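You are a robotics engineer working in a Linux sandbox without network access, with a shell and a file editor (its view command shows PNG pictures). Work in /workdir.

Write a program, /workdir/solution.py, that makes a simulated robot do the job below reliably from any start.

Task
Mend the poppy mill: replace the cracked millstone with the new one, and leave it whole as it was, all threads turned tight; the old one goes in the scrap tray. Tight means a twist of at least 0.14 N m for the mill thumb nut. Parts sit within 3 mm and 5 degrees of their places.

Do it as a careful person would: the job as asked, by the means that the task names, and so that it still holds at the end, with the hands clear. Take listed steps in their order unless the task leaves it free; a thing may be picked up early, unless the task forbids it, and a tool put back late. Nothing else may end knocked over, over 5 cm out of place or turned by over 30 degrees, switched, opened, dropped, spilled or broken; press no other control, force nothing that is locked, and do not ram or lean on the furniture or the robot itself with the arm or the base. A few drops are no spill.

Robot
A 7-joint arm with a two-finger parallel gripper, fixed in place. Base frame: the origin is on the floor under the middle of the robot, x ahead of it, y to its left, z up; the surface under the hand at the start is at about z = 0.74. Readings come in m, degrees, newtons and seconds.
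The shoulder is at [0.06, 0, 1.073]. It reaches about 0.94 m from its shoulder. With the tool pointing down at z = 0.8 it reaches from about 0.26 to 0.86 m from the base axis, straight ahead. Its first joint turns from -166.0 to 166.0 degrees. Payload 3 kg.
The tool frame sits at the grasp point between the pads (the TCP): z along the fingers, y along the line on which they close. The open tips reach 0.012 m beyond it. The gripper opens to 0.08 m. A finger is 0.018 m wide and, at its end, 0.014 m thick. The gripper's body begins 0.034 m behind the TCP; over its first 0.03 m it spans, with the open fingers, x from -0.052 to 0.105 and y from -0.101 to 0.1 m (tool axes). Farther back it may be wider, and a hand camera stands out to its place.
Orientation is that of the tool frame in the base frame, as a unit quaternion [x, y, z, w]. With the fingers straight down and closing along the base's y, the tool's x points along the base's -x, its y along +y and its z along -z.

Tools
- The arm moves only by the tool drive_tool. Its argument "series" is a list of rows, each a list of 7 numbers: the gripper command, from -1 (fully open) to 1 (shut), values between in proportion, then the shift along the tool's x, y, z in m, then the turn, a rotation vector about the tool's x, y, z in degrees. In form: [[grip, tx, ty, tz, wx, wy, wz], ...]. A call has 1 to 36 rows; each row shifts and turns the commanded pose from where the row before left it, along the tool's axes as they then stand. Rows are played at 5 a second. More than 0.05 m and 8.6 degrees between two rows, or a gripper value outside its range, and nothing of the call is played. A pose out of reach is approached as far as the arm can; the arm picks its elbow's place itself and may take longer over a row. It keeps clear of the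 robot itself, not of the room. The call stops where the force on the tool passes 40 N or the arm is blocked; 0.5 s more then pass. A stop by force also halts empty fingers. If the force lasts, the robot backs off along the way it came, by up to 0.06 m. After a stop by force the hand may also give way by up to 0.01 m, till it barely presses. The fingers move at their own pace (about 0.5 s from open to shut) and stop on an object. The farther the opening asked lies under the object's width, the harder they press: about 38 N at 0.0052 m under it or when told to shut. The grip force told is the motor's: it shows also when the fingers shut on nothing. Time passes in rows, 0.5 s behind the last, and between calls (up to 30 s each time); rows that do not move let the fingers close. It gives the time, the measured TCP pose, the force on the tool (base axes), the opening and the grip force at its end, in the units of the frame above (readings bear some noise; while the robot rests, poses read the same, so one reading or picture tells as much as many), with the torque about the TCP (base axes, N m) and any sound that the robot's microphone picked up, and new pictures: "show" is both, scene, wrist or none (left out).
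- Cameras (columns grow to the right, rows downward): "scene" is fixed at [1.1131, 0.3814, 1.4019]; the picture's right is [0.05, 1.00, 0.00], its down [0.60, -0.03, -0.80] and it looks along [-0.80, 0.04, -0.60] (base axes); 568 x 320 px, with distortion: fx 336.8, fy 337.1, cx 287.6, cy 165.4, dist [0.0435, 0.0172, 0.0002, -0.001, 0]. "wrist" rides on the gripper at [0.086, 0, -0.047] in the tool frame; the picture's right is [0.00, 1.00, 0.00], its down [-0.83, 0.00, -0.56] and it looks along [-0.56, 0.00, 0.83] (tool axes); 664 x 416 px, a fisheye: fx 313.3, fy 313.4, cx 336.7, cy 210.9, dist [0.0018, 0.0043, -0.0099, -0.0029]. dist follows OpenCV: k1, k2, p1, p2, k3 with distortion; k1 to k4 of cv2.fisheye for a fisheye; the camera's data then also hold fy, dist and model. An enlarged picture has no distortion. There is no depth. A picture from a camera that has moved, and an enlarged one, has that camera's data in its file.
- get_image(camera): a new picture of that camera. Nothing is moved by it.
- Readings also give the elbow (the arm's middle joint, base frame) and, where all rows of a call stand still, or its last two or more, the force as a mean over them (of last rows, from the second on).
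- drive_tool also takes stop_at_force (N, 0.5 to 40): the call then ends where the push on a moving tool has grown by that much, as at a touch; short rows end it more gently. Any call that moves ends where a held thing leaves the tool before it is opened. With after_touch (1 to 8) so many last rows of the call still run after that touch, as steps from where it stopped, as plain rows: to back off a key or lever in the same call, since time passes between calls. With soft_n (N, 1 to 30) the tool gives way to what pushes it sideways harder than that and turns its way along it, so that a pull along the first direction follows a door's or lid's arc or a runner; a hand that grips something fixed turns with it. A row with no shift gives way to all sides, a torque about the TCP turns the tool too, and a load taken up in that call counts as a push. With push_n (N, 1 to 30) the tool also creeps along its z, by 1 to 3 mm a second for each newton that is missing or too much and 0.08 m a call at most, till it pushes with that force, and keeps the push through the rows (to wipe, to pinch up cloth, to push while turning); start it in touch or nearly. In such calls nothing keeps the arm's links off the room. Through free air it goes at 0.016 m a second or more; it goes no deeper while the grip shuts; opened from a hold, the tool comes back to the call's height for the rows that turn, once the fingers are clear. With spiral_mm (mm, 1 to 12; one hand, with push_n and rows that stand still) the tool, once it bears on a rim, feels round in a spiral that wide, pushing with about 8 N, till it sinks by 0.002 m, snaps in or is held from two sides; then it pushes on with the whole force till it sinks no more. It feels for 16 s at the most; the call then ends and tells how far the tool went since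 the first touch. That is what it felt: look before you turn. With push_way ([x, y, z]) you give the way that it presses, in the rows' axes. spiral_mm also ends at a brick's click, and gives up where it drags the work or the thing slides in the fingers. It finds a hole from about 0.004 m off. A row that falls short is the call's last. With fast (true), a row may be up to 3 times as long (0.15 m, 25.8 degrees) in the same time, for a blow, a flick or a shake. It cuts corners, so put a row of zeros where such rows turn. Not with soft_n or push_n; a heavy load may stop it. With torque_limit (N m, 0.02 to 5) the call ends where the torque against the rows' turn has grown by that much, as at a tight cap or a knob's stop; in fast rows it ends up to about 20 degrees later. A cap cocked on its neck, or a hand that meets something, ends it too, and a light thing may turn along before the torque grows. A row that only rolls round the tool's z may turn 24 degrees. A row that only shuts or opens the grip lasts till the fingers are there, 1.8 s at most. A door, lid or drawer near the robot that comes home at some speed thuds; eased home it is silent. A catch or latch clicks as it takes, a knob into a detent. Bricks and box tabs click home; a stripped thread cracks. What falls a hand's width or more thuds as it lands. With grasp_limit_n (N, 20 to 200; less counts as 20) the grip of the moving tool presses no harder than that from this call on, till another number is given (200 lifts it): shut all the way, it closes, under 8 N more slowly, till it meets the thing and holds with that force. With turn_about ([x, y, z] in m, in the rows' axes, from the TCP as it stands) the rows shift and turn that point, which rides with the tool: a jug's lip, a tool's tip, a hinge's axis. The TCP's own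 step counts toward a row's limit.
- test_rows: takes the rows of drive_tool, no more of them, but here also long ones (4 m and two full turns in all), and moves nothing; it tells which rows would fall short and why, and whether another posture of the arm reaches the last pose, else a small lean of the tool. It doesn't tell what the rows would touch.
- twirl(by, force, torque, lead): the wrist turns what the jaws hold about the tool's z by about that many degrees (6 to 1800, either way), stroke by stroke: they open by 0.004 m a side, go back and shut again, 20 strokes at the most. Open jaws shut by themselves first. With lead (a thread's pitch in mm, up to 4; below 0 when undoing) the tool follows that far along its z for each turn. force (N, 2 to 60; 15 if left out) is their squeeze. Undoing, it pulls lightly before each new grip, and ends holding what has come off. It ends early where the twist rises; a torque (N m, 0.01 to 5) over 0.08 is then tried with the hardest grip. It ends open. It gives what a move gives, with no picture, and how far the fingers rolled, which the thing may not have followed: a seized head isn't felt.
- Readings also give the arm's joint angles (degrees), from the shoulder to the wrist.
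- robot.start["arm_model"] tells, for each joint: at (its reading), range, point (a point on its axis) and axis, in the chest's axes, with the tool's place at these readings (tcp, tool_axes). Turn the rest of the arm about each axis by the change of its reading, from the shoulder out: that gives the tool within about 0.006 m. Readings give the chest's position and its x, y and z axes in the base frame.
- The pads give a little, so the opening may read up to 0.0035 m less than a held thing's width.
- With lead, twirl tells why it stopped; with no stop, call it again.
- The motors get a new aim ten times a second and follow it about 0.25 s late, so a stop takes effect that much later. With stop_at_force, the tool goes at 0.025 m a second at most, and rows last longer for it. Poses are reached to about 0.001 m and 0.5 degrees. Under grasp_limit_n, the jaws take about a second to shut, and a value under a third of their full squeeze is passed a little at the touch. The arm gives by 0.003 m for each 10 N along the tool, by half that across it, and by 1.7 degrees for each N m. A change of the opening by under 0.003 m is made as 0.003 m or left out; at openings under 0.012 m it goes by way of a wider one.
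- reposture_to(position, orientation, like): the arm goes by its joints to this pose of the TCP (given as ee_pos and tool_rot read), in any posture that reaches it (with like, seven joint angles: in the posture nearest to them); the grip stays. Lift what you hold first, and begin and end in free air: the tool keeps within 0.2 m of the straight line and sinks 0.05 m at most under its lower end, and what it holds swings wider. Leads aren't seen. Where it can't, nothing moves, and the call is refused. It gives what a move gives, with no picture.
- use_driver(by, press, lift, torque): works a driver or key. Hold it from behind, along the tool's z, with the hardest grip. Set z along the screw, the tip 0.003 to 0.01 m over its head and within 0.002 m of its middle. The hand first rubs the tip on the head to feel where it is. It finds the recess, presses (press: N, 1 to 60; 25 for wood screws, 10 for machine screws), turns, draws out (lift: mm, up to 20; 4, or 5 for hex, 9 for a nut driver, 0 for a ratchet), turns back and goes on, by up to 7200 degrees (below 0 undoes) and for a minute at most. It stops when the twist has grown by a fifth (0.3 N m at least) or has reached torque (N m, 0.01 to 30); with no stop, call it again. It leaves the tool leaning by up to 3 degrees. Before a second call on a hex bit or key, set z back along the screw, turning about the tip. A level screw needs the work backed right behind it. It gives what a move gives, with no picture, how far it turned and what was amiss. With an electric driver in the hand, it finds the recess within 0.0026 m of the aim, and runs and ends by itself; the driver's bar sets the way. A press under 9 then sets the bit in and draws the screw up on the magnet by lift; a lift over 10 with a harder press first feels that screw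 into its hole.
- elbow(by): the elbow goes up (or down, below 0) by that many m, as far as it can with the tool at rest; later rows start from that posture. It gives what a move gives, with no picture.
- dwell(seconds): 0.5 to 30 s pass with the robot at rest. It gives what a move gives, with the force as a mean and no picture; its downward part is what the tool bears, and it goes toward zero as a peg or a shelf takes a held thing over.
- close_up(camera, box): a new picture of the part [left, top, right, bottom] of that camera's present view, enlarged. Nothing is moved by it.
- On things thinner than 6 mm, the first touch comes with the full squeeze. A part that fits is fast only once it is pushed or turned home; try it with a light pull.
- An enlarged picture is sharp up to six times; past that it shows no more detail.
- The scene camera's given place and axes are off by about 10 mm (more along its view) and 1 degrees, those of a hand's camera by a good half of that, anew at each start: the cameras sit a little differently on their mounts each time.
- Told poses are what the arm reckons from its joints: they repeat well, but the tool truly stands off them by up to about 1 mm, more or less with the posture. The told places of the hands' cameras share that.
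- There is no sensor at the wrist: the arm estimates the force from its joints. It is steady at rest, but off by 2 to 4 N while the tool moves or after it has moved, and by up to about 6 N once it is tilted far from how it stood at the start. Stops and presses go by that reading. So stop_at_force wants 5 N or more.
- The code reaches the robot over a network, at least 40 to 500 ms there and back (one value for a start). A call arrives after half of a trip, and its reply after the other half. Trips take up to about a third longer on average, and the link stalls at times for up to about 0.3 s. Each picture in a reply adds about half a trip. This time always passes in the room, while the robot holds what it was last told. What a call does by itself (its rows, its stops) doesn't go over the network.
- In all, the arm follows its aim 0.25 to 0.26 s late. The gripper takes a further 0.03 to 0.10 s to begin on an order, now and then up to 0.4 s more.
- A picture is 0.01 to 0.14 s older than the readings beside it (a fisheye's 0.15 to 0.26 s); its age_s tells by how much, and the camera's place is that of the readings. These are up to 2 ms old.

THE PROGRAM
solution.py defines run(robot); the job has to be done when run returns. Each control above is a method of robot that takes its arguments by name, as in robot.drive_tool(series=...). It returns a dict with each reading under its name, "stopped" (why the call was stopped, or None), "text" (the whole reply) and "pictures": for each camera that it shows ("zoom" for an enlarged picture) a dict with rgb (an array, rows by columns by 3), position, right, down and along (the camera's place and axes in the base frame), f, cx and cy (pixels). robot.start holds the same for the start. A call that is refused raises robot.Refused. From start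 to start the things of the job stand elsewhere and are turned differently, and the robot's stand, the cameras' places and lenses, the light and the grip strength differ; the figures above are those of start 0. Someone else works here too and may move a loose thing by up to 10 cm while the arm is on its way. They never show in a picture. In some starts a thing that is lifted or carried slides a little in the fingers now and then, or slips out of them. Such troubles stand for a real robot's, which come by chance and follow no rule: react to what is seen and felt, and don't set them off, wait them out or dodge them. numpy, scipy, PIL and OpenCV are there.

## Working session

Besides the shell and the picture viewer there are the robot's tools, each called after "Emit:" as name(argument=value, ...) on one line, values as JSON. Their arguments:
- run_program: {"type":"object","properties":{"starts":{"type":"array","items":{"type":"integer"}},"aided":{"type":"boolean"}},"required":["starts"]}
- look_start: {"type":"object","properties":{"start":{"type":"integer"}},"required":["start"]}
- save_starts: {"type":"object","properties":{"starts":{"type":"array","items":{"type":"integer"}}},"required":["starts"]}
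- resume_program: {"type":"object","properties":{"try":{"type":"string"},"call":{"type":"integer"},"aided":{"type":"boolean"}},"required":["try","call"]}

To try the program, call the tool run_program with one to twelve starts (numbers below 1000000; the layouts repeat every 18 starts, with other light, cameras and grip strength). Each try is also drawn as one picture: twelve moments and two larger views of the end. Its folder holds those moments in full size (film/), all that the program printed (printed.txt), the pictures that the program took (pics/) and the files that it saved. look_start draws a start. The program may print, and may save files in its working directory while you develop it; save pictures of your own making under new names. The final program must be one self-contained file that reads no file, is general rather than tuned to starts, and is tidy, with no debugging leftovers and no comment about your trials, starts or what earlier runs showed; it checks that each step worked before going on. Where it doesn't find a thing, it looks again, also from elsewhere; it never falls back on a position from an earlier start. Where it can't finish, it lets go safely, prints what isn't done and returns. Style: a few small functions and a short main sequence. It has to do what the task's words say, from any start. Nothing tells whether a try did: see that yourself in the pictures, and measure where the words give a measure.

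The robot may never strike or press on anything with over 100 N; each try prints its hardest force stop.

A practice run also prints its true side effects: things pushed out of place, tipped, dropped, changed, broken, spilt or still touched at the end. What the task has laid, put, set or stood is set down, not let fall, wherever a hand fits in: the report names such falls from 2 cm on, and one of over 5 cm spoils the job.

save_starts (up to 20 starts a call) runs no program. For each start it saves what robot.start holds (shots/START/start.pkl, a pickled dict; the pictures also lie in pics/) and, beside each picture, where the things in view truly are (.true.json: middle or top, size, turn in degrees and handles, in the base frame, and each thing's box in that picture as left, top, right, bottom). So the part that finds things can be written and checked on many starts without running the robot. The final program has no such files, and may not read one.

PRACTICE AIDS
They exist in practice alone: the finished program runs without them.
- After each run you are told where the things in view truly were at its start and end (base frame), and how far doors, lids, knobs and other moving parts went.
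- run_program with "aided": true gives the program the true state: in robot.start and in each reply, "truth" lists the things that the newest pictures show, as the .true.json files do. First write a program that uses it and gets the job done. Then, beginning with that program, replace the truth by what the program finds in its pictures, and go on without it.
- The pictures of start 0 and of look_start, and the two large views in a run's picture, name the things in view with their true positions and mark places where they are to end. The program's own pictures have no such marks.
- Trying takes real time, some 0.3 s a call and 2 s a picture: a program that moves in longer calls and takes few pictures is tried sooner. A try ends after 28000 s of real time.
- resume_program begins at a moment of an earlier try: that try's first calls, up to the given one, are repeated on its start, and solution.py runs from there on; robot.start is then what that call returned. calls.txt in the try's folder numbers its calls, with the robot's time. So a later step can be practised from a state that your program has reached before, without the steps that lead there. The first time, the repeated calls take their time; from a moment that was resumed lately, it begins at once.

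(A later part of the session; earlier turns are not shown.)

```bash
cd /workdir && cat src/f_arm.py src/z_dev.py
```

```text
# ---------------------------------------------------------------- moving

def at_height(pose, z):
    return np.array([*pose[:2], z, *pose[3:]])


class Arm:
    """Drives the arm, keeps its last readings and takes pictures."""

    def __init__(self, robot):
        self.robot, self.body = robot, Body(robot.start)
        self.grip, self.held, self.mount = -1.0, None, np.zeros(6)
        self.note(robot.start, 0)
        lens = robot.start['pictures']['wrist']
        self.lens = {**lens, **{k: self.tool.T @ lens[k] for k in ('right', 'down', 'along')},
                     'position': self.tool.T @ (lens['position'] - self.pose[:3])}

    def note(self, reply, near_heading):
        """Takes over the readings of a reply and returns why the call was stopped, if it was."""
        self.tool = Rotation.from_quat(reply['tool_rot']).as_matrix()
        heading = np.degrees(np.arctan2(self.tool[0, 1], -self.tool[1, 1]))
        lean = np.degrees(np.arctan2(self.tool[:, 2] @ level(heading), -self.tool[2, 2]))
        self.pose = np.array([*reply['ee_pos'], near_heading + wrapped(heading - near_heading), lean])
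        self.joints, self.gap = reply['joint angles'], reply['finger_gap']
        return reply.get('stopped') or ''

    def ask(self, control, **arguments):
        try:
            return getattr(self.robot, control)(**arguments)
        except self.robot.Refused as refusal:
            raise Trouble(f'{control} was refused: {refusal}') from refusal

    def call(self, control, **arguments):
        return self.note(self.ask(control, **arguments), self.pose[3])

    def still(self, count):
        return [[self.grip, 0, 0, 0, 0, 0, 0]] * count

    def drive(self, goals, stride, **limits):
        """One move through these poses; returns why it was stopped, if it was."""
        poses = [pose for a, b in zip([self.pose, *goals], goals) for pose in steps_between(a, b, stride)]
        poses, rows, place, axes = poses + poses[-1:] * 2, [], self.pose[:3], self.tool
        for pose in poses:
            turn = Rotation.from_matrix(axes.T @ tool_axes(pose)).as_rotvec(degrees=True)
            rows.append([self.grip, *(axes.T @ (pose[:3] - place)).tolist(), *turn.tolist()])
            place, axes = pose[:3], tool_axes(pose)
        for first in range(0, len(rows), 36):
            reply = self.ask('drive_tool', series=rows[first:first + 36], **limits)
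            stopped = self.note(reply, np.mean(poses[first:first + 36], 0)[3])
            self.check_hold()
            if stopped:
                break
        return stopped

    def check_hold(self):
        if self.held and self.gap < self.held.width - 0.004:
            part, self.held = self.held, None
            raise Trouble(f'the {part.name} slipped out of the fingers')

    def sweep(self, poses):
        """Moves through free air, without a halt."""
        stopped = self.drive(poses, 0.03 if self.held else 0.04)
        if np.linalg.norm(poses[-1][:3] - self.pose[:3]) > 0.01 or abs(poses[-1] - self.pose).max() > 4:
            raise Trouble(f'the arm did not get there ({stopped})')

    def go(self, *goals):
        """Moves through free air, with a halt at each pose."""
        for goal in goals:
            if np.linalg.norm(goal[:3] - self.pose[:3]) > 0.003 or abs(goal - self.pose).max() > 1:
                self.sweep([goal])

    def settle(self, goal):
        """Takes out what is left of the way to a pose."""
        for share in (1, 0.7, 0.7, 0.7):
            way = goal - self.pose
            if np.hypot(*way[:2]) < 0.0005 and abs(way[2]) < 0.001 and abs(way).max() < 0.5:
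                break
            self.drive([self.pose + share * way], 0.01)

    def feel(self, goal, force):
        """Moves slowly till it touches something; tells whether it did."""
        return bool(self.drive([goal], 0.004, stop_at_force=force))

    def search_hole(self):
        """Presses down and feels round till what is held sinks over the spindle."""
        self.call('drive_tool', series=self.still(5), push_n=10, push_way=(-self.tool[2]).tolist(), spiral_mm=4)
        self.check_hold()

    def open(self, width):
        self.held, self.grip = None, max(1 - width / 0.04, -1.0)
        if abs(self.gap - width) > 0.003:
            self.call('drive_tool', series=self.still(2))

    def shut(self, part):
        self.grip = 1.0
        self.call('drive_tool', series=self.still(2))
        if abs(self.gap - part.width) > 0.003:
            raise Trouble(f'the fingers did not close on the {part.name}')
        self.held = part

    def twirl(self, by, **limits):
        """Turns the nut along its thread; returns why that ended early, if it did, and how far the fingers rolled."""
        self.held = None
        reply = self.ask('twirl', by=by, force=20, lead=float(np.sign(by)) * PITCH_MM, **limits)
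        return self.note(reply, self.pose[3]), abs(reply.get('fingers rolled', by))

    def raise_elbow(self):
        if abs(self.joints[2]) > 10:
            self.call('elbow', by=0.2)

    def picture(self):
        return View(self.ask('get_image', camera='wrist')['pictures']['wrist'], self.tool, self.mount)

    def close_up(self, point, reach):
        """An enlarged picture of what lies within reach of a point."""
        camera, point = Camera(self.lens, np.eye(3), self.mount), self.tool.T @ (point - self.pose[:3])
        size = np.array(self.lens['rgb'].shape[1::-1]) - 1
        half = int(np.clip(reach / camera.pixel_size(point), 56, size.min() // 2))
        middle = np.clip(camera.pixels(point), half, size - half).astype(int)
        reply = self.ask('close_up', camera='wrist', box=[*(middle - half).tolist(), *(middle + half).tolist()])
        return View(reply['pictures']['zoom'], self.tool, self.mount)

    def sight(self, rings, near, reach=0.012, rise=0.001, tilt=0.1, least=PARTLY_SEEN):
        """A sighting of these rings in a close-up round a place, or None."""
        widest = max(rings)[0]
        middle = np.mean([height for radius, height in rings if radius > widest / 3])
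        seen = locate(self.close_up(near + middle * UP, 1.25 * widest + reach + 0.006), rings, near, reach, rise, tilt)
        return seen if seen.share > least else None

    def scan(self, rings, near, reach, possible=None, **leeway):
        """The first sighting of these rings at the likeliest possible places of the whole picture, or None."""
        grid, score = ring_map(self.picture(), rings, near, reach, np.clip(max(rings)[0] / 12, 0.0015, 0.003))
        if possible:
            score[~possible(grid)] = -np.inf
        return next(filter(None, (self.sight(rings, spot, 0.015, **leeway) for spot in peaks(grid, score, 4))), None)


# ================================================================ DEV ONLY
import time as _time, traceback as _tb, pickle as _pk
_LOG = open('log.txt', 'w')
_N = [0]
_TRUTH = {}


def _log(*a):
    _LOG.write(' '.join(str(x) for x in a) + '\n'); _LOG.flush()


def _f(v, n=4):
    return np.round(np.asarray(v, float), n).tolist()


class _Proxy:
    def __init__(self, robot):
        self._r, self.start, self.Refused = robot, robot.start, robot.Refused

    def __getattr__(self, name):
        fn = getattr(self._r, name)

        def call(**kw):
            _N[0] += 1
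            brief = {k: (len(v) if k == 'series' else (_f(v, 2) if isinstance(v, list) else v)) for k, v in kw.items()}
            try:
                r = fn(**kw)
            except Exception as e:
                _log(f'#{_N[0]} {name} {brief} RAISED {e}')
                raise
            if 'ee_pos' in r and name not in ('get_image', 'close_up'):
                t = Rotation.from_quat(r['tool_rot']).as_matrix()
                h = np.degrees(np.arctan2(t[0, 1], -t[1, 1]))
                l = np.degrees(np.arctan2(t[:, 2] @ level(h), -t[2, 2]))
                _log(f"#{_N[0]} t{r.get('clock')} {name} {brief} p{_f(r['ee_pos'])} h{h:.1f} l{l:.1f} gap{r['finger_gap']} G{r['finger_force']} F{_f(r['wrist_force'],1)} T{_f(r['wrist_torque'],2)} q{_f(r['joint angles'],0)}", ('STOP ' + r['stopped']) if r.get('stopped') else '')
                if name == 'twirl' or 'spiral_mm' in kw or 'sound' in r['text'] or 'heard' in r['text'] or 'torque_limit' in kw:
                    _log('   TEXT', ' | '.join(l for l in r['text'].splitlines() if not l.startswith(('clock','ee_pos','tool_rot','wrist_','finger_gap','joint','elbow','chest')))[:700], r.get('sound', ''))
            else:
                _log(f'#{_N[0]} {name} {brief}')
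            if r.get('truth'):
                _TRUTH['now'] = r['truth']
            return r
        return call


def _wrap(owner, name, show):
    fn = owner[name] if isinstance(owner, dict) else getattr(owner, name)

    def wrapped_fn(*a, **k):
        t0 = _time.process_time()
        try:
            out = fn(*a, **k)
        except Exception as e:
            _log(f'  !! {name} raised {type(e).__name__}: {e}')
            raise
        s = show(out, *a, **k)
        if s:
            _log(f'  -- {name} {s} [{_time.process_time() - t0:.1f}s]')
        return out
    if isinstance(owner, dict):
        owner[name] = wrapped_fn
    else:
        setattr(owner, name, wrapped_fn)


def _dump(job, name):
    names = {p: p.name for p in (OLD_STONE, NEW_STONE, CUP, CRANK, NUT)}
    b = dict(job.bench.__dict__)
    b['stack'] = [names[p] for p in b['stack']]
    b['feet'] = {names[p]: v for p, v in b['feet'].items()}
    st = job.arm.robot.start
    start = {k: v for k, v in st.items() if k != 'pictures'}
    start['pictures'] = {'wrist': st['pictures']['wrist']}
    _pk.dump(dict(bench=b, start=start, mount=job.arm.mount, grip=job.arm.grip, heading=job.arm.pose[3],
                  job={k: v for k, v in job.__dict__.items() if k not in ('arm', 'bench')}), open(name, 'wb'))


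def _load(robot, name):
    d = _pk.load(open(name, 'rb'))
    parts = {p.name: p for p in (OLD_STONE, NEW_STONE, CUP, CRANK, NUT)}
    now, robot.start = robot.start, d['start']
    job = Job(robot)
    job.__dict__.update(d['job'])
    job.bench = Bench.__new__(Bench)
    job.bench.__dict__.update(d['bench'])
    job.bench.stack = [parts[p] for p in job.bench.stack]
    job.bench.feet = {parts[p]: v for p, v in job.bench.feet.items()}
    job.arm.mount[:], job.arm.grip = d['mount'], d['grip']
    job.arm.note(robot.dwell(seconds=0.5), d['heading'])
    return job


def _enter(owner, name):
    fn = getattr(owner, name)

    def wrapped_fn(self, *a, **k):
        _log(f'>> {name}', *[_f(x, 3) if isinstance(x, np.ndarray) else getattr(x, 'name', x) for x in a])
        if name in ('transfer', 'finish') and a[0] <= 1:
            _dump(self, f'state_{_N[0]}.pkl')
        return fn(self, *a, **k)
    setattr(owner, name, wrapped_fn)


_wrap(globals(), 'locate', lambda o, view, rings, centre, reach, *a, **k: f'n{len(rings)} r{max(rings)[0]} near{_f(centre)} reach{reach} -> {_f(o.foot)} ax{_f(np.degrees(o.axis[:2]),1)} share {o.share:.2f}')
_wrap(globals(), 'calibrate', lambda o, *a: f'{_f(o[0])} mount {_f(o[1])}')
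_wrap(globals(), 'crank_heading', lambda o, *a: f'{o}')
_wrap(globals(), 'find_scrap_tray', lambda o, *a: f'{None if o is None else _f(o)}')
for _m in DEV_ENTER:
    if hasattr(Job, _m):
        _enter(Job, _m)
STEPS = tuple((n, getattr(Job, f.__name__), *a) for n, f, *a in STEPS)
_run = run
_ROBOT = [None]
_init = Trouble.__init__


def _trouble(self, *a):
    _init(self, *a)
    _log('  !! TROUBLE', a)
    if 'slipped' in a[0]:
        _ROBOT[0].dwell(seconds=2)
        for cam in ('scene', 'wrist'):
            r = _ROBOT[0].get_image(camera=cam)
            for t in r.get('truth') or []:
                _log('     truth', {k: v for k, v in t.items() if k not in ('box', 'size')}) if t['name'] in a[0].replace('seed', 'brass seed').replace('crank ', 'mill crank ').replace('thumb', 'mill thumb') else None


Trouble.__init__ = _trouble


def run(robot):
    try:
        _ROBOT[0] = _Proxy(robot)
        _run(_ROBOT[0])
    except Exception:
        _log(_tb.format_exc())
        print('EXC', _tb.format_exc().strip().splitlines()[-1])
    _log('END')
```

```bash
cd /workdir && cat src/g_job.py
```

```text
# ---------------------------------------------------------------- the job

def grip_pose(part, foot, heading):
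    return np.array([*(foot + part.hold * UP), heading, part.lean])


def lookout(direction, reach, turn):
    """A pose high over the table, from which the hand's camera sees much of it."""
    return np.array([*(SHOULDER + reach * level(direction))[:2], TABLE + 0.48, direction + 180 + turn, 15])


class Job:
    def __init__(self, robot):
        self.arm, self.bench, self.knob_home = Arm(robot), None, None
        self.in_hand, self.knob_in_hand = None, 0.0

    # -- getting to know the table

    def go_round(self, pose):
        """Goes to a pose in free air, turning the wrist the way that its joint allows."""
        here = self.arm.pose
        turns = np.round((here[3] - bearing(here) - 225) / 360) - np.round((pose[3] - bearing(pose) - 225) / 360)
        self.arm.go(pose + [0, 0, 0, 360 * turns, 0])

    def find_mill(self, turn):
        start = bearing(self.arm.pose)
        for aside, reach in ((0, 0.4), (0, 0.5), (-35, 0.35), (35, 0.35), (-70, 0.35), (70, 0.35)):
            self.go_round(lookout(start + aside, reach, turn))
            below = at_height(self.arm.pose[:3], TABLE)
            seen = self.arm.scan(rings_of(WHOLE_MILL), below, 0.7, rise=0.015, tilt=1.5, least=0.3)
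            if seen:
                return seen.foot
        raise Trouble('the mill is not found')

    def lookouts(self, mill, turn):
        """Goes to the lookouts beside and before the mill, one after the other."""
        first = 24 if bearing(self.arm.pose) > bearing(mill) else -24
        for aside in (first, -first, 0):
            self.go_round(lookout(bearing(mill) + aside, min(apart(mill, SHOULDER) - 0.14, 0.6), turn))
            yield

    def close_ups(self, mill, turn):
        """Enlarged pictures of the mill from several sides."""
        for side, lean, height in ((180, 0, 0.26), (100, 0, 0.21), (200, 0, 0.21), (290, 0, 0.21), (290, 45, 0.23)):
            self.go_round(np.array([*mill[:2], TABLE + height, bearing(mill) + side + turn, lean]))
            self.arm.call('dwell', seconds=0.5)
            yield self.arm.close_up(at_height(mill, TABLE + 0.08), 0.095)

    def survey(self, attempt):
        """Finds the mill, learns how the camera sits, and maps the table; each attempt looks from other sides."""
        arm, turn = self.arm, 20 * attempt
        arm.open(0.08)
        overviews = [arm.picture() for _ in self.lookouts(self.find_mill(turn), turn)]
        mill = self.find_mill(turn)
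        views = list(self.close_ups(mill, turn / 2))
        mill, arm.mount[:] = calibrate(views, rings_of(WHOLE_MILL), mill)
        bench = Bench(mill, overviews)
        bench.knob = self.knob_home = crank_heading(views, bench.feet[CRANK], np.arange(0, 360, 2.0))
        bench.scrap = find_scrap_tray(overviews, bench.wood, mill, 0.65)
        if bench.scrap is None:
            raise Trouble('the scrap tray is not found')
        grid, score = ring_map(overviews[-1], NEW_STONE.rings[:2], mill + TRAY_FLOOR * UP, 0.65, 0.003)
        bench.feet[NEW_STONE] = peaks(grid, score * bench.could_hold(NEW_STONE, grid), 1)[0]
        self.bench = bench

    # -- finding things

    def see_mill(self, without=None):
        """Looks where the mill stands now; tells whether it was seen."""
        bench, rings = self.bench, rings_of([part for part in self.bench.stack if part is not without])
        seen = self.arm.sight(rings, bench.mill) or self.arm.scan(rings, bench.mill, 0.15)
        if seen:
            bench.move_mill(seen.foot)
        return bool(seen)

    def see_scrap(self):
        """Looks where the scrap tray stands now."""
        middle = find_scrap_tray([self.arm.picture()], self.bench.wood, self.bench.scrap, 0.14)
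        if middle is None:
            raise Trouble('the scrap tray is not seen')
        self.bench.scrap = middle

    def see_knob(self, leeway):
        """Looks which way the crank points, within so many degrees of the way last known."""
        bench, foot = self.bench, self.bench.feet[CRANK]
        view = self.arm.close_up(foot + 0.02 * UP, 0.085)
        bench.knob = crank_heading([view], foot, bench.knob + np.arange(-leeway, leeway, 2.0))

    def on_spindle(self, part, z):
        """A sighting of the part on the spindle at about this height, or None."""
        outer = [ring for ring in part.rings if ring[0] > 0.006 or part is NUT]
        return self.arm.sight(outer, at_height(self.bench.mill, z), 0.001, 0.012, 5)

    def on_table(self, part, reach):
        """A sighting of the part upright on the table or in a tray, within reach of its last place, or None."""
        arm, bench = self.arm, self.bench
        near = at_height(bench.feet[part], TABLE + TRAY_FLOOR / 2)
        seen = bench.could_hold(part, near) and arm.sight(part.rings, near, rise=0.003, least=CLEARLY_SEEN)
        return seen or arm.scan(part.rings, near, reach, lambda grid: bench.could_hold(part, grid),
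                                rise=0.006, tilt=4, least=CLEARLY_SEEN)

    def see_part(self, part, reach=0.16):
        """Looks for a part at its last place and within reach of it; tells whether it was seen."""
        bench = self.bench
        if part in bench.stack:
            seen = self.see_mill(without=part) and self.on_spindle(part, bench.feet[part][2])
        else:
            seen = self.on_table(part, reach)
        if seen:
            bench.feet[part] = at_height(bench.mill, seen.foot[2]) if part in bench.stack else seen.foot
            if part is CRANK:
                self.see_knob(30 if part in bench.stack else 180)
        return bool(seen)

    def search(self, part):
        """Finds a part that is not where it was thought to be: round its last place, on the spindle, or far off."""
        bench = self.bench
        bench.stack = [other for other in bench.stack if other is not part]
        self.rest(bench.feet[part], 25)
        if self.see_part(part, 0.3):
            return
        self.rest()
        if self.see_mill():
            for z in bench.mill[2] + np.arange(part.seat, BASE.height + 0.005, 0.02):
                seen = self.on_spindle(part, z)
                if seen:
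                    bench.stack.append(part)
                    bench.feet[part] = at_height(bench.mill, seen.foot[2])
                    return self.see_knob(180) if part is CRANK else None
        if not any(self.see_part(part, 0.7) for _ in self.lookouts(bench.mill, 0)):
            raise Trouble(f'the {part.name} is not found')

    def see_held(self, part):
        """Measures how the part sits in the fingers: its foot and its axis, in the tool's axes."""
        arm = self.arm
        seen = arm.sight(part.rings, arm.pose[:3] - part.hold * UP, 0.01, 0.008, 5)
        if seen:
            self.in_hand = arm.tool.T @ (seen.foot - arm.pose[:3]), arm.tool.T @ seen.axis
        return bool(seen)

    # -- choosing routes

    def ranked(self, options):
        """The routes of the options (cost, poses) that can be driven from here, the best first."""
        routes = np.array([[self.arm.pose, *poses] for _, poses in options])
        costs = self.arm.body.costs(self.arm.joints, routes, self.bench) + [cost for cost, _ in options]
        if not np.isfinite(costs).any():
            raise Trouble('the arm has no free way there')
        return [routes[k, 1:] for k in np.argsort(costs) if np.isfinite(costs[k])]

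    def ways_to_grip(self, part, foot, headings):
        """Options of up, across, hovering, gripping and lifting."""
        here, options = self.arm.pose, []
        hover = (HIGH if foot[2] > TABLE + 0.03 else LOW) + part.hold + 0.005
        for turn in (wrapped(np.array(headings) - here[3]) + [[-360], [0], [360]]).ravel():
            if abs(turn) < 330:
                grip = grip_pose(part, foot, here[3] + turn)
                options.append((0, [at_height(here, max(here[2], TRAVEL)), at_height(grip, TRAVEL),
                                    at_height(grip, hover), grip, at_height(grip, HIGH + part.hold)]))
        return options

    def ways_to_part(self, part):
        bench, foot = self.bench, self.bench.feet[part]
        if part is CRANK:
            headings = bench.knob + 180 + np.array([-HUB_FLATS, HUB_FLATS])
        elif part is NUT and part in bench.stack:
            headings = bearing(foot) + np.arange(110, 191, 20)
        else:
            headings = np.arange(0, 360, 12)
        return self.ways_to_grip(part, foot, headings)

    def ways_to_goal(self, part, goal, heading, knob):
        """Options of a halt to look from, hovering and setting down, for a part held at this heading."""
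        bench, turns = self.bench, np.arange(-160, 161, 20)
        if goal == 'table':
            spots = bench.free_spots(0.58 if part.lean else 0.48)
        elif goal == 'scrap':
            spots = [(bench.scrap - short * level(bearing(bench.scrap)), 50 * short) for short in (0, 0.015)]
        else:
            spots = [(bench.mill + part.seat * UP, 0)]
            if part is CRANK:
                turns = wrapped(self.knob_home - knob) + np.array([-360, 0, 360])
        options = []
        for spot, cost in spots:
            for turn in turns:
                down, extra = grip_pose(part, spot, heading + turn), 0
                if part is CRANK and goal == 'table':
                    extra = bench.crowding(spot + KNOB_REACH * level(knob + turn)) / 2
                elif part is NUT and goal == 'mill':
                    extra = (wrapped(down[3] - bearing(spot) - 290) / 90) ** 2
                over = at_height(down, HIGH + part.hold)
                halts = [over - [*(0.14 * level(down[3] + aside)), 0, 0] for aside in (-55, 55)]
                options += [(cost + extra, [halt, over, down]) for halt in (halts if part.lean and goal != 'table' else [over])]
        return options

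    def rest(self, over=None, lean=0):
        """Goes up, and then high over a place or over the mill."""
        arm, over = self.arm, self.bench.mill if over is None else over
        spot = SHOULDER + np.clip(apart(over, SHOULDER), 0.36, 0.6) * level(bearing(over))
        arm.go(at_height(arm.pose, max(arm.pose[2], TRAVEL)))
        poses = [np.array([*spot[:2], TABLE + 0.28, arm.pose[3] + turn, lean]) for turn in range(-180, 181, 20)]
        arm.go(*self.ranked([(0, [pose]) for pose in poses])[0])
        arm.raise_elbow()

    # -- handling parts

    def take_hold(self, part, grip):
        """Lowers the open fingers round the part and shuts them."""
        arm = self.arm
        arm.settle(at_height(grip, arm.pose[2]))
        if arm.feel(grip, 10) and arm.pose[2] > grip[2] + 0.003:
            raise Trouble(f'the fingers met something above the {part.name}')
        arm.settle(grip)
        arm.shut(part)

    def release(self, part, rise):
        """Opens the fingers and draws them straight up."""
        self.arm.open(part.width + FINGER_ROOM)
        if self.arm.feel(at_height(self.arm.pose, self.arm.pose[2] + rise), 15):
            raise Trouble(f'the hand is caught on the {part.name}')

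    def hover_over(self, part, goal):
        """Brings the open fingers over the part, at a heading that also suits its goal; returns the pose to grip at."""
        arm, bench = self.arm, self.bench
        for _ in range(3):
            route = self.ranked([(cost, [*way, *poses]) for way in self.ranked(self.ways_to_part(part))[:6]
                                 for cost, poses in self.ways_to_goal(part, goal, way[-1][3], bench.knob)])[0]
            arm.open(part.width + FINGER_ROOM)
            arm.go(*route[:3])
            knob = bench.knob
            if not self.see_part(part):
                break
            if apart(bench.feet[part], route[3]) < 0.015 and abs(wrapped(bench.knob - knob)) < 6:
                return grip_pose(part, bench.feet[part], route[3][3] + wrapped(bench.knob - knob))
        raise Trouble(f'the {part.name} is not where it was seen')

    def unscrew(self):
        for _ in range(6):
            if 'come off' in self.arm.twirl(-900)[0]:
                return self.arm.shut(NUT)
            self.arm.raise_elbow()
        raise Trouble('the thumb nut does not come off')

    def pick(self, part, goal):
        """Takes the part from the table or off the spindle and lifts it."""
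        arm, bench = self.arm, self.bench
        self.rest()
        self.take_hold(part, self.hover_over(part, goal))
        self.knob_in_hand = bench.knob - arm.pose[3]
        self.in_hand = arm.tool.T @ (bench.feet.pop(part) - arm.pose[:3]), arm.tool.T @ UP
        if part in bench.stack:
            bench.stack.remove(part)
            if part is NUT:
                self.unscrew()
            if arm.feel(at_height(arm.pose, HIGH + part.hold), 20):
                raise Trouble(f'the {part.name} sticks on the spindle')
        else:
            arm.go(at_height(arm.pose, LOW + part.hold))

    def pose_for_held(self, foot, heading):
        """The pose at which the held part stands upright with its foot there."""
        offset, axis = self.in_hand
        pose = np.array([0, 0, 0, heading, np.degrees(np.arctan2(axis[0], -axis[2]))])
        pose[:3] = foot - tool_axes(pose) @ offset
        return pose

    def held_foot(self):
        return self.arm.pose[:3] + self.arm.tool @ self.in_hand[0]

    def skim(self, part, goal):
        """Carries the part to over a place, as low as is safe, so that it would not fall far."""
        arm = self.arm
        poses = np.array(steps_between(arm.pose, at_height(goal, arm.pose[2]), 0.025))
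        lowest, options = arm.body.lowest(poses, part, self.bench), []
        for floor in np.linspace(LOW, HIGH, 4):
            poses[:, 2] = np.maximum(lowest, floor + part.hold)
            options.append((30 * (floor - LOW), poses.copy()))
        arm.sweep(self.ranked(options)[0])

    def carry(self, part, goal):
        """Brings the held part over its goal, by way of a halt to look at it; returns the pose to set it down at."""
        arm, bench = self.arm, self.bench
        options = self.ways_to_goal(part, goal, arm.pose[3], arm.pose[3] + self.knob_in_hand)
        _, halt, _, down = self.ranked([(cost, [at_height(arm.pose, HIGH + part.hold), *poses]) for cost, poses in options])[0]
        self.skim(part, halt)
        places = bench.mill, bench.scrap
        if goal == 'scrap':
            self.see_scrap()
        elif goal == 'mill' and not self.see_mill():
            raise Trouble('the mill is not seen')
        down[:3] += bench.mill - places[0] + bench.scrap - places[1]
        if apart(down, arm.pose) > 0.005:
            self.skim(part, down)
        return down

    def let_go(self, part):
        """Leaves the held part where it stands and checks that it is there."""
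        arm, bench = self.arm, self.bench
        bench.feet[part] = self.held_foot()
        if part is CRANK:
            bench.knob = arm.pose[3] + self.knob_in_hand
        self.release(part, (HIGH if part in bench.stack else LOW) + part.hold + 0.005 - arm.pose[2])
        if not self.see_part(part):
            raise Trouble(f'the {part.name} is not seen where it was put')

    def set_down(self, part, goal):
        """Stands the held part on a free spot of the table, or in the scrap tray."""
        arm, bench = self.arm, self.bench
        down = self.carry(part, goal)
        arm.go(at_height(down, LOW + part.hold))
        leeway = 0.004 if self.see_held(part) else 0.015
        foot = down[:3] - part.hold * UP
        pose = self.pose_for_held(foot, down[3])
        arm.settle(at_height(pose, arm.pose[2]))
        for force in (6, 9):
            arm.feel(at_height(pose, pose[2] - 0.012), force)
            if self.held_foot()[2] < foot[2] + leeway:
                break
        else:
            bench.room[apart(bench.grid, foot) < 0.05] = 0
            raise Trouble(f'the {part.name} met something on its way down')
        self.let_go(part)
        if goal == 'scrap':
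            self.see_scrap()
            if apart(bench.scrap, bench.feet[part]) > 0.035 or bench.feet[part][2] > TABLE + TRAY_FLOOR + 0.004:
                raise Trouble(f'the {part.name} is not inside the scrap tray')

    def put_on(self, part):
        """Threads the held part on the spindle and guides it down to its seat; the nut is screwed on."""
        arm, bench = self.arm, self.bench
        heading = self.carry(part, 'mill')[3]
        if not self.see_held(part):
            raise Trouble(f'the {part.name} is not seen in the fingers')
        seat = bench.mill[2] + part.seat + THREAD * (part is NUT)
        arm.settle(self.pose_for_held(bench.mill + (BASE.height + 0.003) * UP, heading))
        for force in (8, 12, 16):
            arm.feel(at_height(arm.pose, arm.pose[2] + seat - 0.006 - self.held_foot()[2]), force)
            if self.held_foot()[2] < seat + 0.002:
                break
            arm.search_hole()
        if abs(self.held_foot()[2] - seat) > 0.004:
            raise Trouble(f'the {part.name} does not go on the spindle')
        bench.stack.append(part)
        if part is NUT:
            self.tighten()
        self.let_go(part)
        if abs(bench.feet[part][2] - bench.mill[2] - part.seat) > 0.002:
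            raise Trouble(f'the {part.name} is not on its seat')

    def tighten(self):
        """Runs the nut down and turns it firmly, till a test turn no longer moves it."""
        arm, firm = self.arm, False
        for _ in range(8):
            stopped, rolled = arm.twirl(900, torque=SNUG_NM)
            if firm and stopped and rolled < 4:
                return
            firm = bool(stopped)
            for _ in range(2 * firm):
                arm.twirl(20, torque=FIRM_NM)
            arm.raise_elbow()
        raise Trouble('the thumb nut does not come tight')

    def withdraw(self):
        """Rises straight up; a part that does not come along is let go."""
        arm = self.arm
        up = at_height(arm.pose, max(arm.pose[2], TRAVEL))
        if not arm.held or arm.feel(up, 25):
            arm.open(min(arm.gap + FINGER_ROOM, 0.08))
            arm.feel(up, 15)

    def free_hand(self):
        """Rises, and stands whatever is still held on the table."""
        self.withdraw()
        if self.arm.held:
            self.set_down(self.arm.held, 'table')

    # -- the steps

    def transfer(self, attempt, part, goal):
        """Brings a part to the table, the scrap tray or the mill; a further attempt first finds it anew."""
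        if attempt:
            last = at_height(self.arm.pose[:3], TABLE)
            self.free_hand()
            self.bench.feet.setdefault(part, last)
            self.search(part)
        self.pick(part, goal)
        if goal == 'mill':
            self.put_on(part)
        else:
            self.set_down(part, goal)

    def grip_on_mill(self, part, foot, headings):
        route = self.ranked(self.ways_to_grip(part, foot, headings))[0]
        self.arm.open(part.width + FINGER_ROOM)
        self.arm.go(*route[:3])
        self.take_hold(part, route[3])

    def true_crank(self):
        """Turns the crank by its knob to where it pointed at the start, for the nut drags it along."""
        arm, bench = self.arm, self.bench
        self.grip_on_mill(KNOB, bench.knob_foot(bench.knob), [bench.knob, bench.knob + 180])
        turn = wrapped(self.knob_home - bench.knob)
        arm.feel(grip_pose(KNOB, bench.knob_foot(self.knob_home), arm.pose[3] + turn), 15)
        bench.knob = self.knob_home
        self.release(KNOB, 0.05)

    def finish(self, attempt):
        """Sets the crank straight and tightens the nut, and checks that both are so."""
        bench = self.bench
        self.withdraw()
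        if not self.see_mill():
            self.rest()
        self.see_knob(45)
        if abs(wrapped(bench.knob - self.knob_home)) > 1.5:
            self.true_crank()
        self.grip_on_mill(NUT, bench.feet[NUT], bearing(bench.mill) + np.arange(210, 311, 20))
        self.tighten()
        self.release(NUT, 0.05)
        if not self.see_part(NUT) or abs(bench.feet[NUT][2] - bench.mill[2] - NUT.seat) > 0.002:
            raise Trouble('the thumb nut is not on its seat')
        self.see_knob(45)
        if abs(wrapped(bench.knob - self.knob_home)) > 3:
            raise Trouble('the crank does not point as it did')
        self.rest()


STEPS = (('look the table over', Job.survey),
         ('take off the thumb nut', Job.transfer, NUT, 'table'),
         ('take off the crank', Job.transfer, CRANK, 'table'),
         ('take off the seed cup', Job.transfer, CUP, 'table'),
         ('put the cracked millstone in the scrap tray', Job.transfer, OLD_STONE, 'scrap'),
         ('put on the new millstone', Job.transfer, NEW_STONE, 'mill'),
         ('put on the seed cup', Job.transfer, CUP, 'mill'),
         ('put on the crank', Job.transfer, CRANK, 'mill'),
         ('screw on the thumb nut', Job.transfer, NUT, 'mill'),
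         ('tighten the thumb nut', Job.finish))


def succeeds(job, step, *arguments):
    """Tries a step a few times; tells whether it worked."""
    for attempt in range(5):
        try:
            step(job, attempt, *arguments)
            return True
        except Trouble as trouble:
            print(f'Trouble: {trouble}.')
    return False


def run(robot):
    job = Job(robot)
    for done, (_, *step) in enumerate(STEPS):
        if not succeeds(job, *step):
            succeeds(job, lambda *_: job.free_hand())
            print('Not done:', '; '.join(name for name, *_ in STEPS[done:]) + '.')
            return
    print('The mill is mended.')
```

```bash
cd /workdir && ls tmp | head -100; cat tmp/lib.py; cat tmp/t31.py; cat tmp/t33.py; for r in runs/016* runs/011_start6 runs/007_start0; do echo $r $(ls $r | tr '\n' ' ') pics: $(ls $r/pics 2>/dev/null | wc -l); done; ls shots | head; du -sh runs shots pics
```

```text
a.png
b.png
benches.pkl
core.py
d0.npy
hand.py
kin.py
layouts.pkl
lib.py
meas.py
meas2.py
meas3.py
meas4.py
mill.sh
mont.py
mounts.pkl
o1.txt
o2.txt
sc0.png
sc1.png
slips.sh
src_ctx3
t1.py
t10.py
t2.py
t20.py
t21.py
t22.py
t23.py
t24.py
t25.py
t26.py
t27.py
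t3.py
t30.py
t31.py
t32.py
t33.py
t4.py
t5.py
t6.py
t7.py
t8.py
t9.py
tr.sh
v.py
wr0.png
wr1.png
x1.py
import sys, glob, pickle, time
exec(''.join(open(f).read() for f in sorted(glob.glob('/workdir/src/[a-y]_*.py'))))
np.set_printoptions(precision=2, suppress=True, linewidth=200)
def data(i): return pickle.load(open(f'/workdir/runs/007_start{i}/data.pkl','rb'))
def truths(D): return {t['name']:t for n in ('o0','o1','o2','o3') for t in D[n]['truth']}
def draw(view, points, mount=None, size=480):
    im = view.data['rgb'][:,:,::-1].copy()
    for u in view.pixels(points, mount):
        if abs(u).max()<5000: cv2.circle(im,(int(u[0]*16),int(u[1]*16)),20,(0,0,255),-1,cv2.LINE_AA,4)
    c=np.zeros((size,size,3),np.uint8); s=size/max(im.shape[:2]); im=cv2.resize(im,None,fx=s,fy=s,interpolation=cv2.INTER_AREA); c[:im.shape[0],:im.shape[1]]=im[:size,:size]; return c
def sheet(ims, cols):
    ims=list(ims)
    while len(ims)%cols: ims.append(np.zeros_like(ims[0]))
    cv2.imwrite('/workdir/tmp/a.png',np.vstack([np.hstack(ims[i:i+cols]) for i in range(0,len(ims),cols)]))
import json, re, os
class Run:
    """Pictures of a try by call number, with the pose at which each was taken."""
    def __init__(self, name):
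        self.dir=f'/workdir/runs/{name}'
        files=sorted(f for f in glob.glob(self.dir+'/pics/*.png') if not os.path.basename(f).startswith('000'))
        self.pics={}; self.pose={}; self.loc={}; pose=None; k=0; n=0; self.mount=np.zeros(6); self.gap={}; gap=None
        for l in open(self.dir+'/log.txt'):
            m=re.match(r'#(\d+)',l)
            if m:
                n=int(m.group(1))
                p=re.search(r' p\[([^\]]*)\] h(\S+) l(\S+) gap(\S+)',l)
                if p: pose=np.array([*map(float,p.group(1).split(',')),float(p.group(2)),float(p.group(3))]); gap=float(p.group(4))
                elif ('close_up' in l or 'get_image' in l) and k<len(files): self.pics[n]=files[k]; k+=1
                self.pose[n]=pose; self.gap[n]=gap
            elif '-- calibrate' in l:
                a=re.findall(r'\[([^\]]*)\]',l); self.mill=np.array(eval(a[0])); self.mount=np.array(eval(a[1]))
            elif '-- locate' in l:
                a=re.findall(r'\[([^\]]*)\]',l)
                self.loc.setdefault(n,[]).append(dict(n=int(re.search(r' n(\d+)',l).group(1)),r=float(re.search(r' r([\d.]+)',l).group(1)),near=np.array(eval(a[0])),foot=np.array(eval(a[1])),share=float(re.search(r'share (\S+)',l).group(1)),reach=float(re.search(r'reach(\S+)',l).group(1))))
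    def view(self,n):
        f=self.pics[n]; d=json.load(open(f[:-3]+'json')); d={k:(np.array(v) if isinstance(v,list) else v) for k,v in d.items()}
        d['rgb']=cv2.imread(f)[:,:,::-1]
        return View(d,tool_axes(self.pose[n]),self.mount)
def crop(view, centre, reach, points=None, size=420, gain=1.0):
    im=np.clip(255*(view.data['rgb'][:,:,::-1]/255.)**(1/gain),0,255).astype(np.uint8)
    c=view.pixels(np.asarray(centre)); h=reach/view.pixel_size(np.asarray(centre)); s=size/2/h
    M=np.array([[s,0,size/2-s*c[0]],[0,s,size/2-s*c[1]]]); out=cv2.warpAffine(im,M,(size,size),flags=cv2.INTER_LINEAR)
    if points is not None:
        for u in view.pixels(points)*s+M[:,2]:
            if abs(u).max()<5000: cv2.circle(out,(int(u[0]*16),int(u[1]*16)),14,(0,0,255),-1,cv2.LINE_AA,4)
    return out
def load_state(run, n):
    d=pickle.load(open(f'/workdir/runs/{run}/state_{n}.pkl','rb'))
    parts={p.name:p for p in (OLD_STONE,NEW_STONE,CUP,CRANK,NUT)}
    b=Bench.__new__(Bench); b.__dict__.update(d['bench']); b.stack=[parts[p] for p in b.stack]; b.feet={parts[p]:v for p,v in b.feet.items()}
    return b, Body(d['start']), d
class FakeArm: pass
def fake_job(run, n, pose, joints):
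    b,body,d=load_state(run,n)
    job=Job.__new__(Job); job.__dict__.update(d['job']); job.bench=b
    job.arm=FakeArm(); job.arm.body=body; job.arm.pose=np.array(pose,float); job.arm.joints=np.array(joints,float)
    return job
def explain(job, poses, label=''):
    body=job.arm.body; route=np.array([[job.arm.pose,*poses]]); q=np.radians(job.arm.joints)[None]
    for leg in range(route.shape[1]-1):
        worst=(1,); miss=0
        for p in steps_between(route[:,leg],route[:,leg+1],0.03):
            q,off,balls=body.follow(q,p); g=body.gaps(balls,p,job.bench)[0][:,:-1]; miss=max(miss,off[0])
            if g.min()<worst[0]: worst=(g.min(),*np.unravel_index(g.argmin(),g.shape))
        print(f'  {label} leg{leg} to {route[0,leg+1].round(2)} q{np.degrees(q[0]).round().astype(int)} miss {miss:.4f} gap {worst[0]:.3f} ball {worst[1]} post {worst[2]}')
exec(open('/workdir/tmp/lib.py').read())
ims=[]
for run in sys.argv[1:]:
    n=min(int(re.search(r'state_(\d+)',f).group(1)) for f in glob.glob(f'/workdir/runs/{run}/state_*.pkl'))
    b,body,d=load_state(run,n)
    r=Run(run)
    calls=[c for c,f in r.pics.items() if 'wrist' in f][1:4]
    v=r.view(calls[-1])
    im=np.nan_to_num(sample(v.data['rgb'].astype(np.float32),v.pixels(b.grid)))[:,:,::-1].astype(np.uint8).copy()
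    for layer,col in ((b.top,(0,255,0)),(b.to_walls==0,(0,0,255)),(b.room>0,(255,0,0))):
        im[layer^ndimage.binary_erosion(layer)]=col
    c=np.rint((b.feet[NEW_STONE][:2]-b.grid[0,0,:2])/b.CELL).astype(int); cv2.circle(im,tuple(c.tolist()),10,(255,0,255),1)
    im=cv2.resize(im[::-1],(420,420)); cv2.putText(im,run[4:],(5,15),0,0.5,(255,255,255)); ims.append(im)
sheet(ims,3)
exec(open('/workdir/tmp/lib.py').read())
def plate_corner(views, mill):
    angles = np.arange(0, 360, 2.0)
    circles = mill + 0.03 * UP + np.multiply.outer([0.085, 0.095], level(angles))
    shade = np.nansum([sample(view.image, view.pixels(circles))[..., 0] for view in views], (0, 1))
    return np.degrees(np.angle(-shade @ np.exp(4j * np.radians(angles)))) / 4
for d in sorted(glob.glob('/workdir/runs/01[0156]_*')):
    run=os.path.basename(d); r=Run(run); i=int(run.split('start')[1])%18
    T={t['name']:t for f in glob.glob(f'/workdir/shots/{i}/pics/*.true.json') for t in (lambda j: j if isinstance(j,list) else j.get('things',j))(json.load(open(f)))}
    wr=[c for c,f in r.pics.items() if 'wrist' in f and c<30]
    calls=wr[-4:-1]; views=[r.view(c) for c in calls]; mill=r.mill
    t0=time.time(); maps=[ring_map(v,NEW_STONE.rings[:2],mill+TRAY_FLOOR*UP,0.65,0.003) for v in views]; grid=maps[0][0]
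    score=sum(m[1] for m in maps)/3*(apart(grid,mill)>0.1)
    pk=peaks(grid,score,30); far=[p for p in pk if apart(p,pk[0])>0.06][0]
    val=lambda p: score[apart(grid,p)<1e-6][0]
    c=plate_corner(views,mill); yaw=T['poppy mill']['yaw']
    print(run[4:],'stone err %.3f'%apart(pk[0],T['new millstone']['centre']),'score %.2f next %.2f'%(val(pk[0]),val(far)),'plate err %.1f'%((c-yaw)%90-45), '%.1fs'%(time.time()-t0))
runs/016_start16 calls.txt film.png log.txt printed.txt solution.py state_117.pkl state_128.pkl state_27.pkl state_51.pkl state_73.pkl state_95.pkl pics: 0
runs/016_start17 calls.txt film.png log.txt printed.txt solution.py state_100.pkl state_125.pkl state_150.pkl state_180.pkl state_204.pkl state_237.pkl state_27.pkl state_50.pkl state_77.pkl pics: 0
runs/016_start18 calls.txt film.png log.txt printed.txt solution.py state_101.pkl state_129.pkl state_156.pkl state_181.pkl state_204.pkl state_237.pkl state_28.pkl state_58.pkl state_79.pkl pics: 0
runs/016_start19 calls.txt film.png log.txt printed.txt solution.py state_134.pkl state_165.pkl state_188.pkl state_210.pkl state_233.pkl state_256.pkl state_27.pkl state_281.pkl state_313.pkl state_53.pkl pics: 0
runs/016_start20 calls.txt film.png log.txt printed.txt solution.py state_101.pkl state_128.pkl state_149.pkl state_172.pkl state_193.pkl state_225.pkl state_27.pkl state_55.pkl state_84.pkl pics: 0
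runs/016_start21 calls.txt film.png log.txt printed.txt solution.py state_102.pkl state_123.pkl state_144.pkl state_167.pkl state_188.pkl state_214.pkl state_27.pkl state_55.pkl state_81.pkl pics: 0
runs/016_start22 calls.txt film.png log.txt printed.txt solution.py state_118.pkl state_140.pkl state_161.pkl state_181.pkl state_194.pkl state_250.pkl state_27.pkl state_55.pkl state_78.pkl state_95.pkl pics: 0
runs/016_start23 calls.txt film.png log.txt printed.txt solution.py state_27.pkl state_48.pkl pics: 0
runs/016_start24 calls.txt film.png log.txt printed.txt solution.py state_116.pkl state_142.pkl state_163.pkl state_165.pkl state_27.pkl state_52.pkl state_74.pkl state_93.pkl pics: 0
runs/016_start25 calls.txt film.png log.txt printed.txt solution.py state_107.pkl state_129.pkl state_154.pkl state_178.pkl state_201.pkl state_226.pkl state_27.pkl state_54.pkl state_79.pkl pics: 0
runs/016_start26 calls.txt film.png log.txt printed.txt solution.py state_103.pkl state_125.pkl state_146.pkl state_168.pkl state_190.pkl state_222.pkl state_28.pkl state_58.pkl state_83.pkl pics: 0
runs/016_start27 calls.txt film.png log.txt printed.txt solution.py state_123.pkl state_146.pkl state_172.pkl state_189.pkl state_27.pkl state_50.pkl state_76.pkl state_98.pkl pics: 0
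runs/011_start6 calls.txt film.png log.txt printed.txt solution.py state_108.pkl state_135.pkl state_159.pkl state_184.pkl state_27.pkl state_53.pkl state_80.pkl pics: 0
runs/007_start0 calls.txt data.pkl film.png printed.txt solution.py x.pkl x.png pics: 0
0
1
10
11
12
13
14
15
16
17
937M	runs
37M	shots
4.0K	pics
```

```bash
cd /workdir && cat tmp/t32.py tmp/v.py tmp/slips.sh tmp/mill.sh; cat tmp/x1.py
```

```text
exec(open('/workdir/tmp/lib.py').read())
job=fake_job('016_start24',163,[0.2066,0.5074,1.0202,28,0],[78,0,-4,126,0,54,-134])
print(np.degrees(job.arm.body.limits).round()); print(job.bench.posts().round(3), job.bench.knob)
for c,p in job.ways_to_part(CRANK): explain(job,p[1:4]); print()
job=fake_job('016_start27',189,[0.279,0.5444,1.0192,164.3,0],[32,12,38,114,-9,57,90])
job.bench.feet[CRANK]=np.array([0.2791,0.4001,0.7418]); job.bench.knob=314
print(job.bench.posts().round(3))
for c,p in job.ways_to_part(CRANK): explain(job,p[1:4]); print()
import sys,re
# compact log viewer: v.py RUN [from_call] [to_call] [mode]
run=sys.argv[1]; a=int(sys.argv[2]) if len(sys.argv)>2 else 0; b=int(sys.argv[3]) if len(sys.argv)>3 else 9999
mode=sys.argv[4] if len(sys.argv)>4 else 'n'
n=0
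for l in open(f'/workdir/runs/{run}/log.txt'):
    l=l.rstrip()
    m=re.match(r'#(\d+)',l)
    if m: n=int(m.group(1))
    if not a<=n<=b: continue
    if m:
        if 'close_up' in l or 'get_image' in l: continue
        if mode=='s' and not any(k in l for k in ('STOP','spiral','twirl','RAISED','elbow')): continue
        l=l.replace("drive_tool {'series': ","d").replace("'stop_at_force': ","sf").replace("}","").replace(", ",",").replace(".0,",",").replace(".0]","]").replace("'","")
        l=re.sub(r'STOP stopped in row \d+: the force on the tool changed.*','TOUCH',l)
        if mode!='f': l=re.sub(r' T\[[^\]]*\]','',l)
        if mode=='n' : l=re.sub(r' q\[[^\]]*\]','',l)
    else:
        if mode=='s' and l.startswith('>>') and 'transfer' not in l: continue
        l=re.sub(r' \[\d+\.\ds\]$','',l).replace(', ',',').replace('  -- locate',f'  L{n}')
        l=re.sub(r' near\[[^\]]*\] reach\S+','',l)
    print(l[:260])
#!/bin/bash
# each trouble with the last move before it and the truth after it
for r in "$@"; do awk -v r=$(basename $r) '/^#.* p\[/ && !/dwell/{last=$0} /^>> (transfer|finish|survey)/{t=$0} /TROUBLE|RAISED|Error/{split(last,w," "); match(last,/p\[[^]]*\]/); print r, w[1], substr(t,4), substr(last,RSTART,RLENGTH), substr($0,14)} /truth/{if($0!=pt)print; pt=$0}' /workdir/runs/$(basename $r)/log.txt | sed "s/'//g" | cut -c1-200; done
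#!/bin/bash
# mill sightings (mm off the calibrated place) with the stage they were made in; spirals; in-hand results
for r in "$@"; do python - "$r" <<'P'
import sys,re,numpy as np
r=sys.argv[1]; out=[]; stage=''; cal=None
for l in open(f'/workdir/runs/{r}/log.txt'):
    if l.startswith('>> '):
        w=l.split()
        if w[1] in('transfer','finish'): out.append('\n  '+' '.join(w[2:])[:22]+':')
        stage=w[1]
    if '-- calibrate' in l: cal=np.array(eval(re.findall(r'\[[^\]]*\]',l)[0]))
    m=re.search(r'locate n\d+ r(\S+) near(\[[^\]]*\]) reach\S+ -> (\[[^\]]*\]) ax(\[[^\]]*\]) share (\S+)',l)
    if m and cal is not None:
        f=np.array(eval(m.group(3))); 
        if m.group(1)=='0.0688': out.append(f"{'H' if stage=='skim' else 'm'}({(f-cal)[0]*1e3:.1f},{(f-cal)[1]*1e3:.1f}|{m.group(5)[1:]})")
        elif stage=='see_held': d=(f-np.array(eval(m.group(2))))*1e3; out.append(f"h({d[0]:.1f},{d[1]:.1f},{d[2]:.1f},{np.hypot(*eval(m.group(4))):.0f}d|{m.group(5)[1:]})")
        else: out.append('p'+m.group(5)[1:])
    if 'spiral_mm' in l: out.append('SPIRAL')
    if 'crank_heading' in l: out.append('k%.1f'%float(l.split()[2]))
    if 'TROUBLE' in l: out.append('!!')
print(r,' '.join(out))
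P
done


def _truth(robot, tag):
    r = robot.get_image(camera='scene')
    _log(tag, [(t['name'], t['yaw'], t.get('tilt'), t.get('foot_top_z')) for t in r['truth'] if 'crank' in t['name'] or 'nut' in t['name'] or t['name'] == 'poppy mill'])


def _run(robot):
    job = _load(robot, STATE)
    arm, bench = job.arm, job.bench
    bench.stack.append(NUT); bench.feet[NUT] = bench.mill + NUT.seat * UP
    g = grip_pose(NUT, bench.feet[NUT], arm.pose[3])
    arm.open(0.05)
    arm.go(at_height(g, 0.96)); arm.feel(g, 10)
    _truth(robot, 'T0')
    for tq in (0.14, 0.2, 0.2, 0.25, 0.3, 0.35, 0.4, 0.5, 0.6, 0.8, 1.0):
        arm.call('twirl', by=90, force=20, lead=PITCH_MM, torque=tq)
        _truth(robot, f'T{tq}')
STATE='/workdir/runs/011_start8/state_207.pkl'
```

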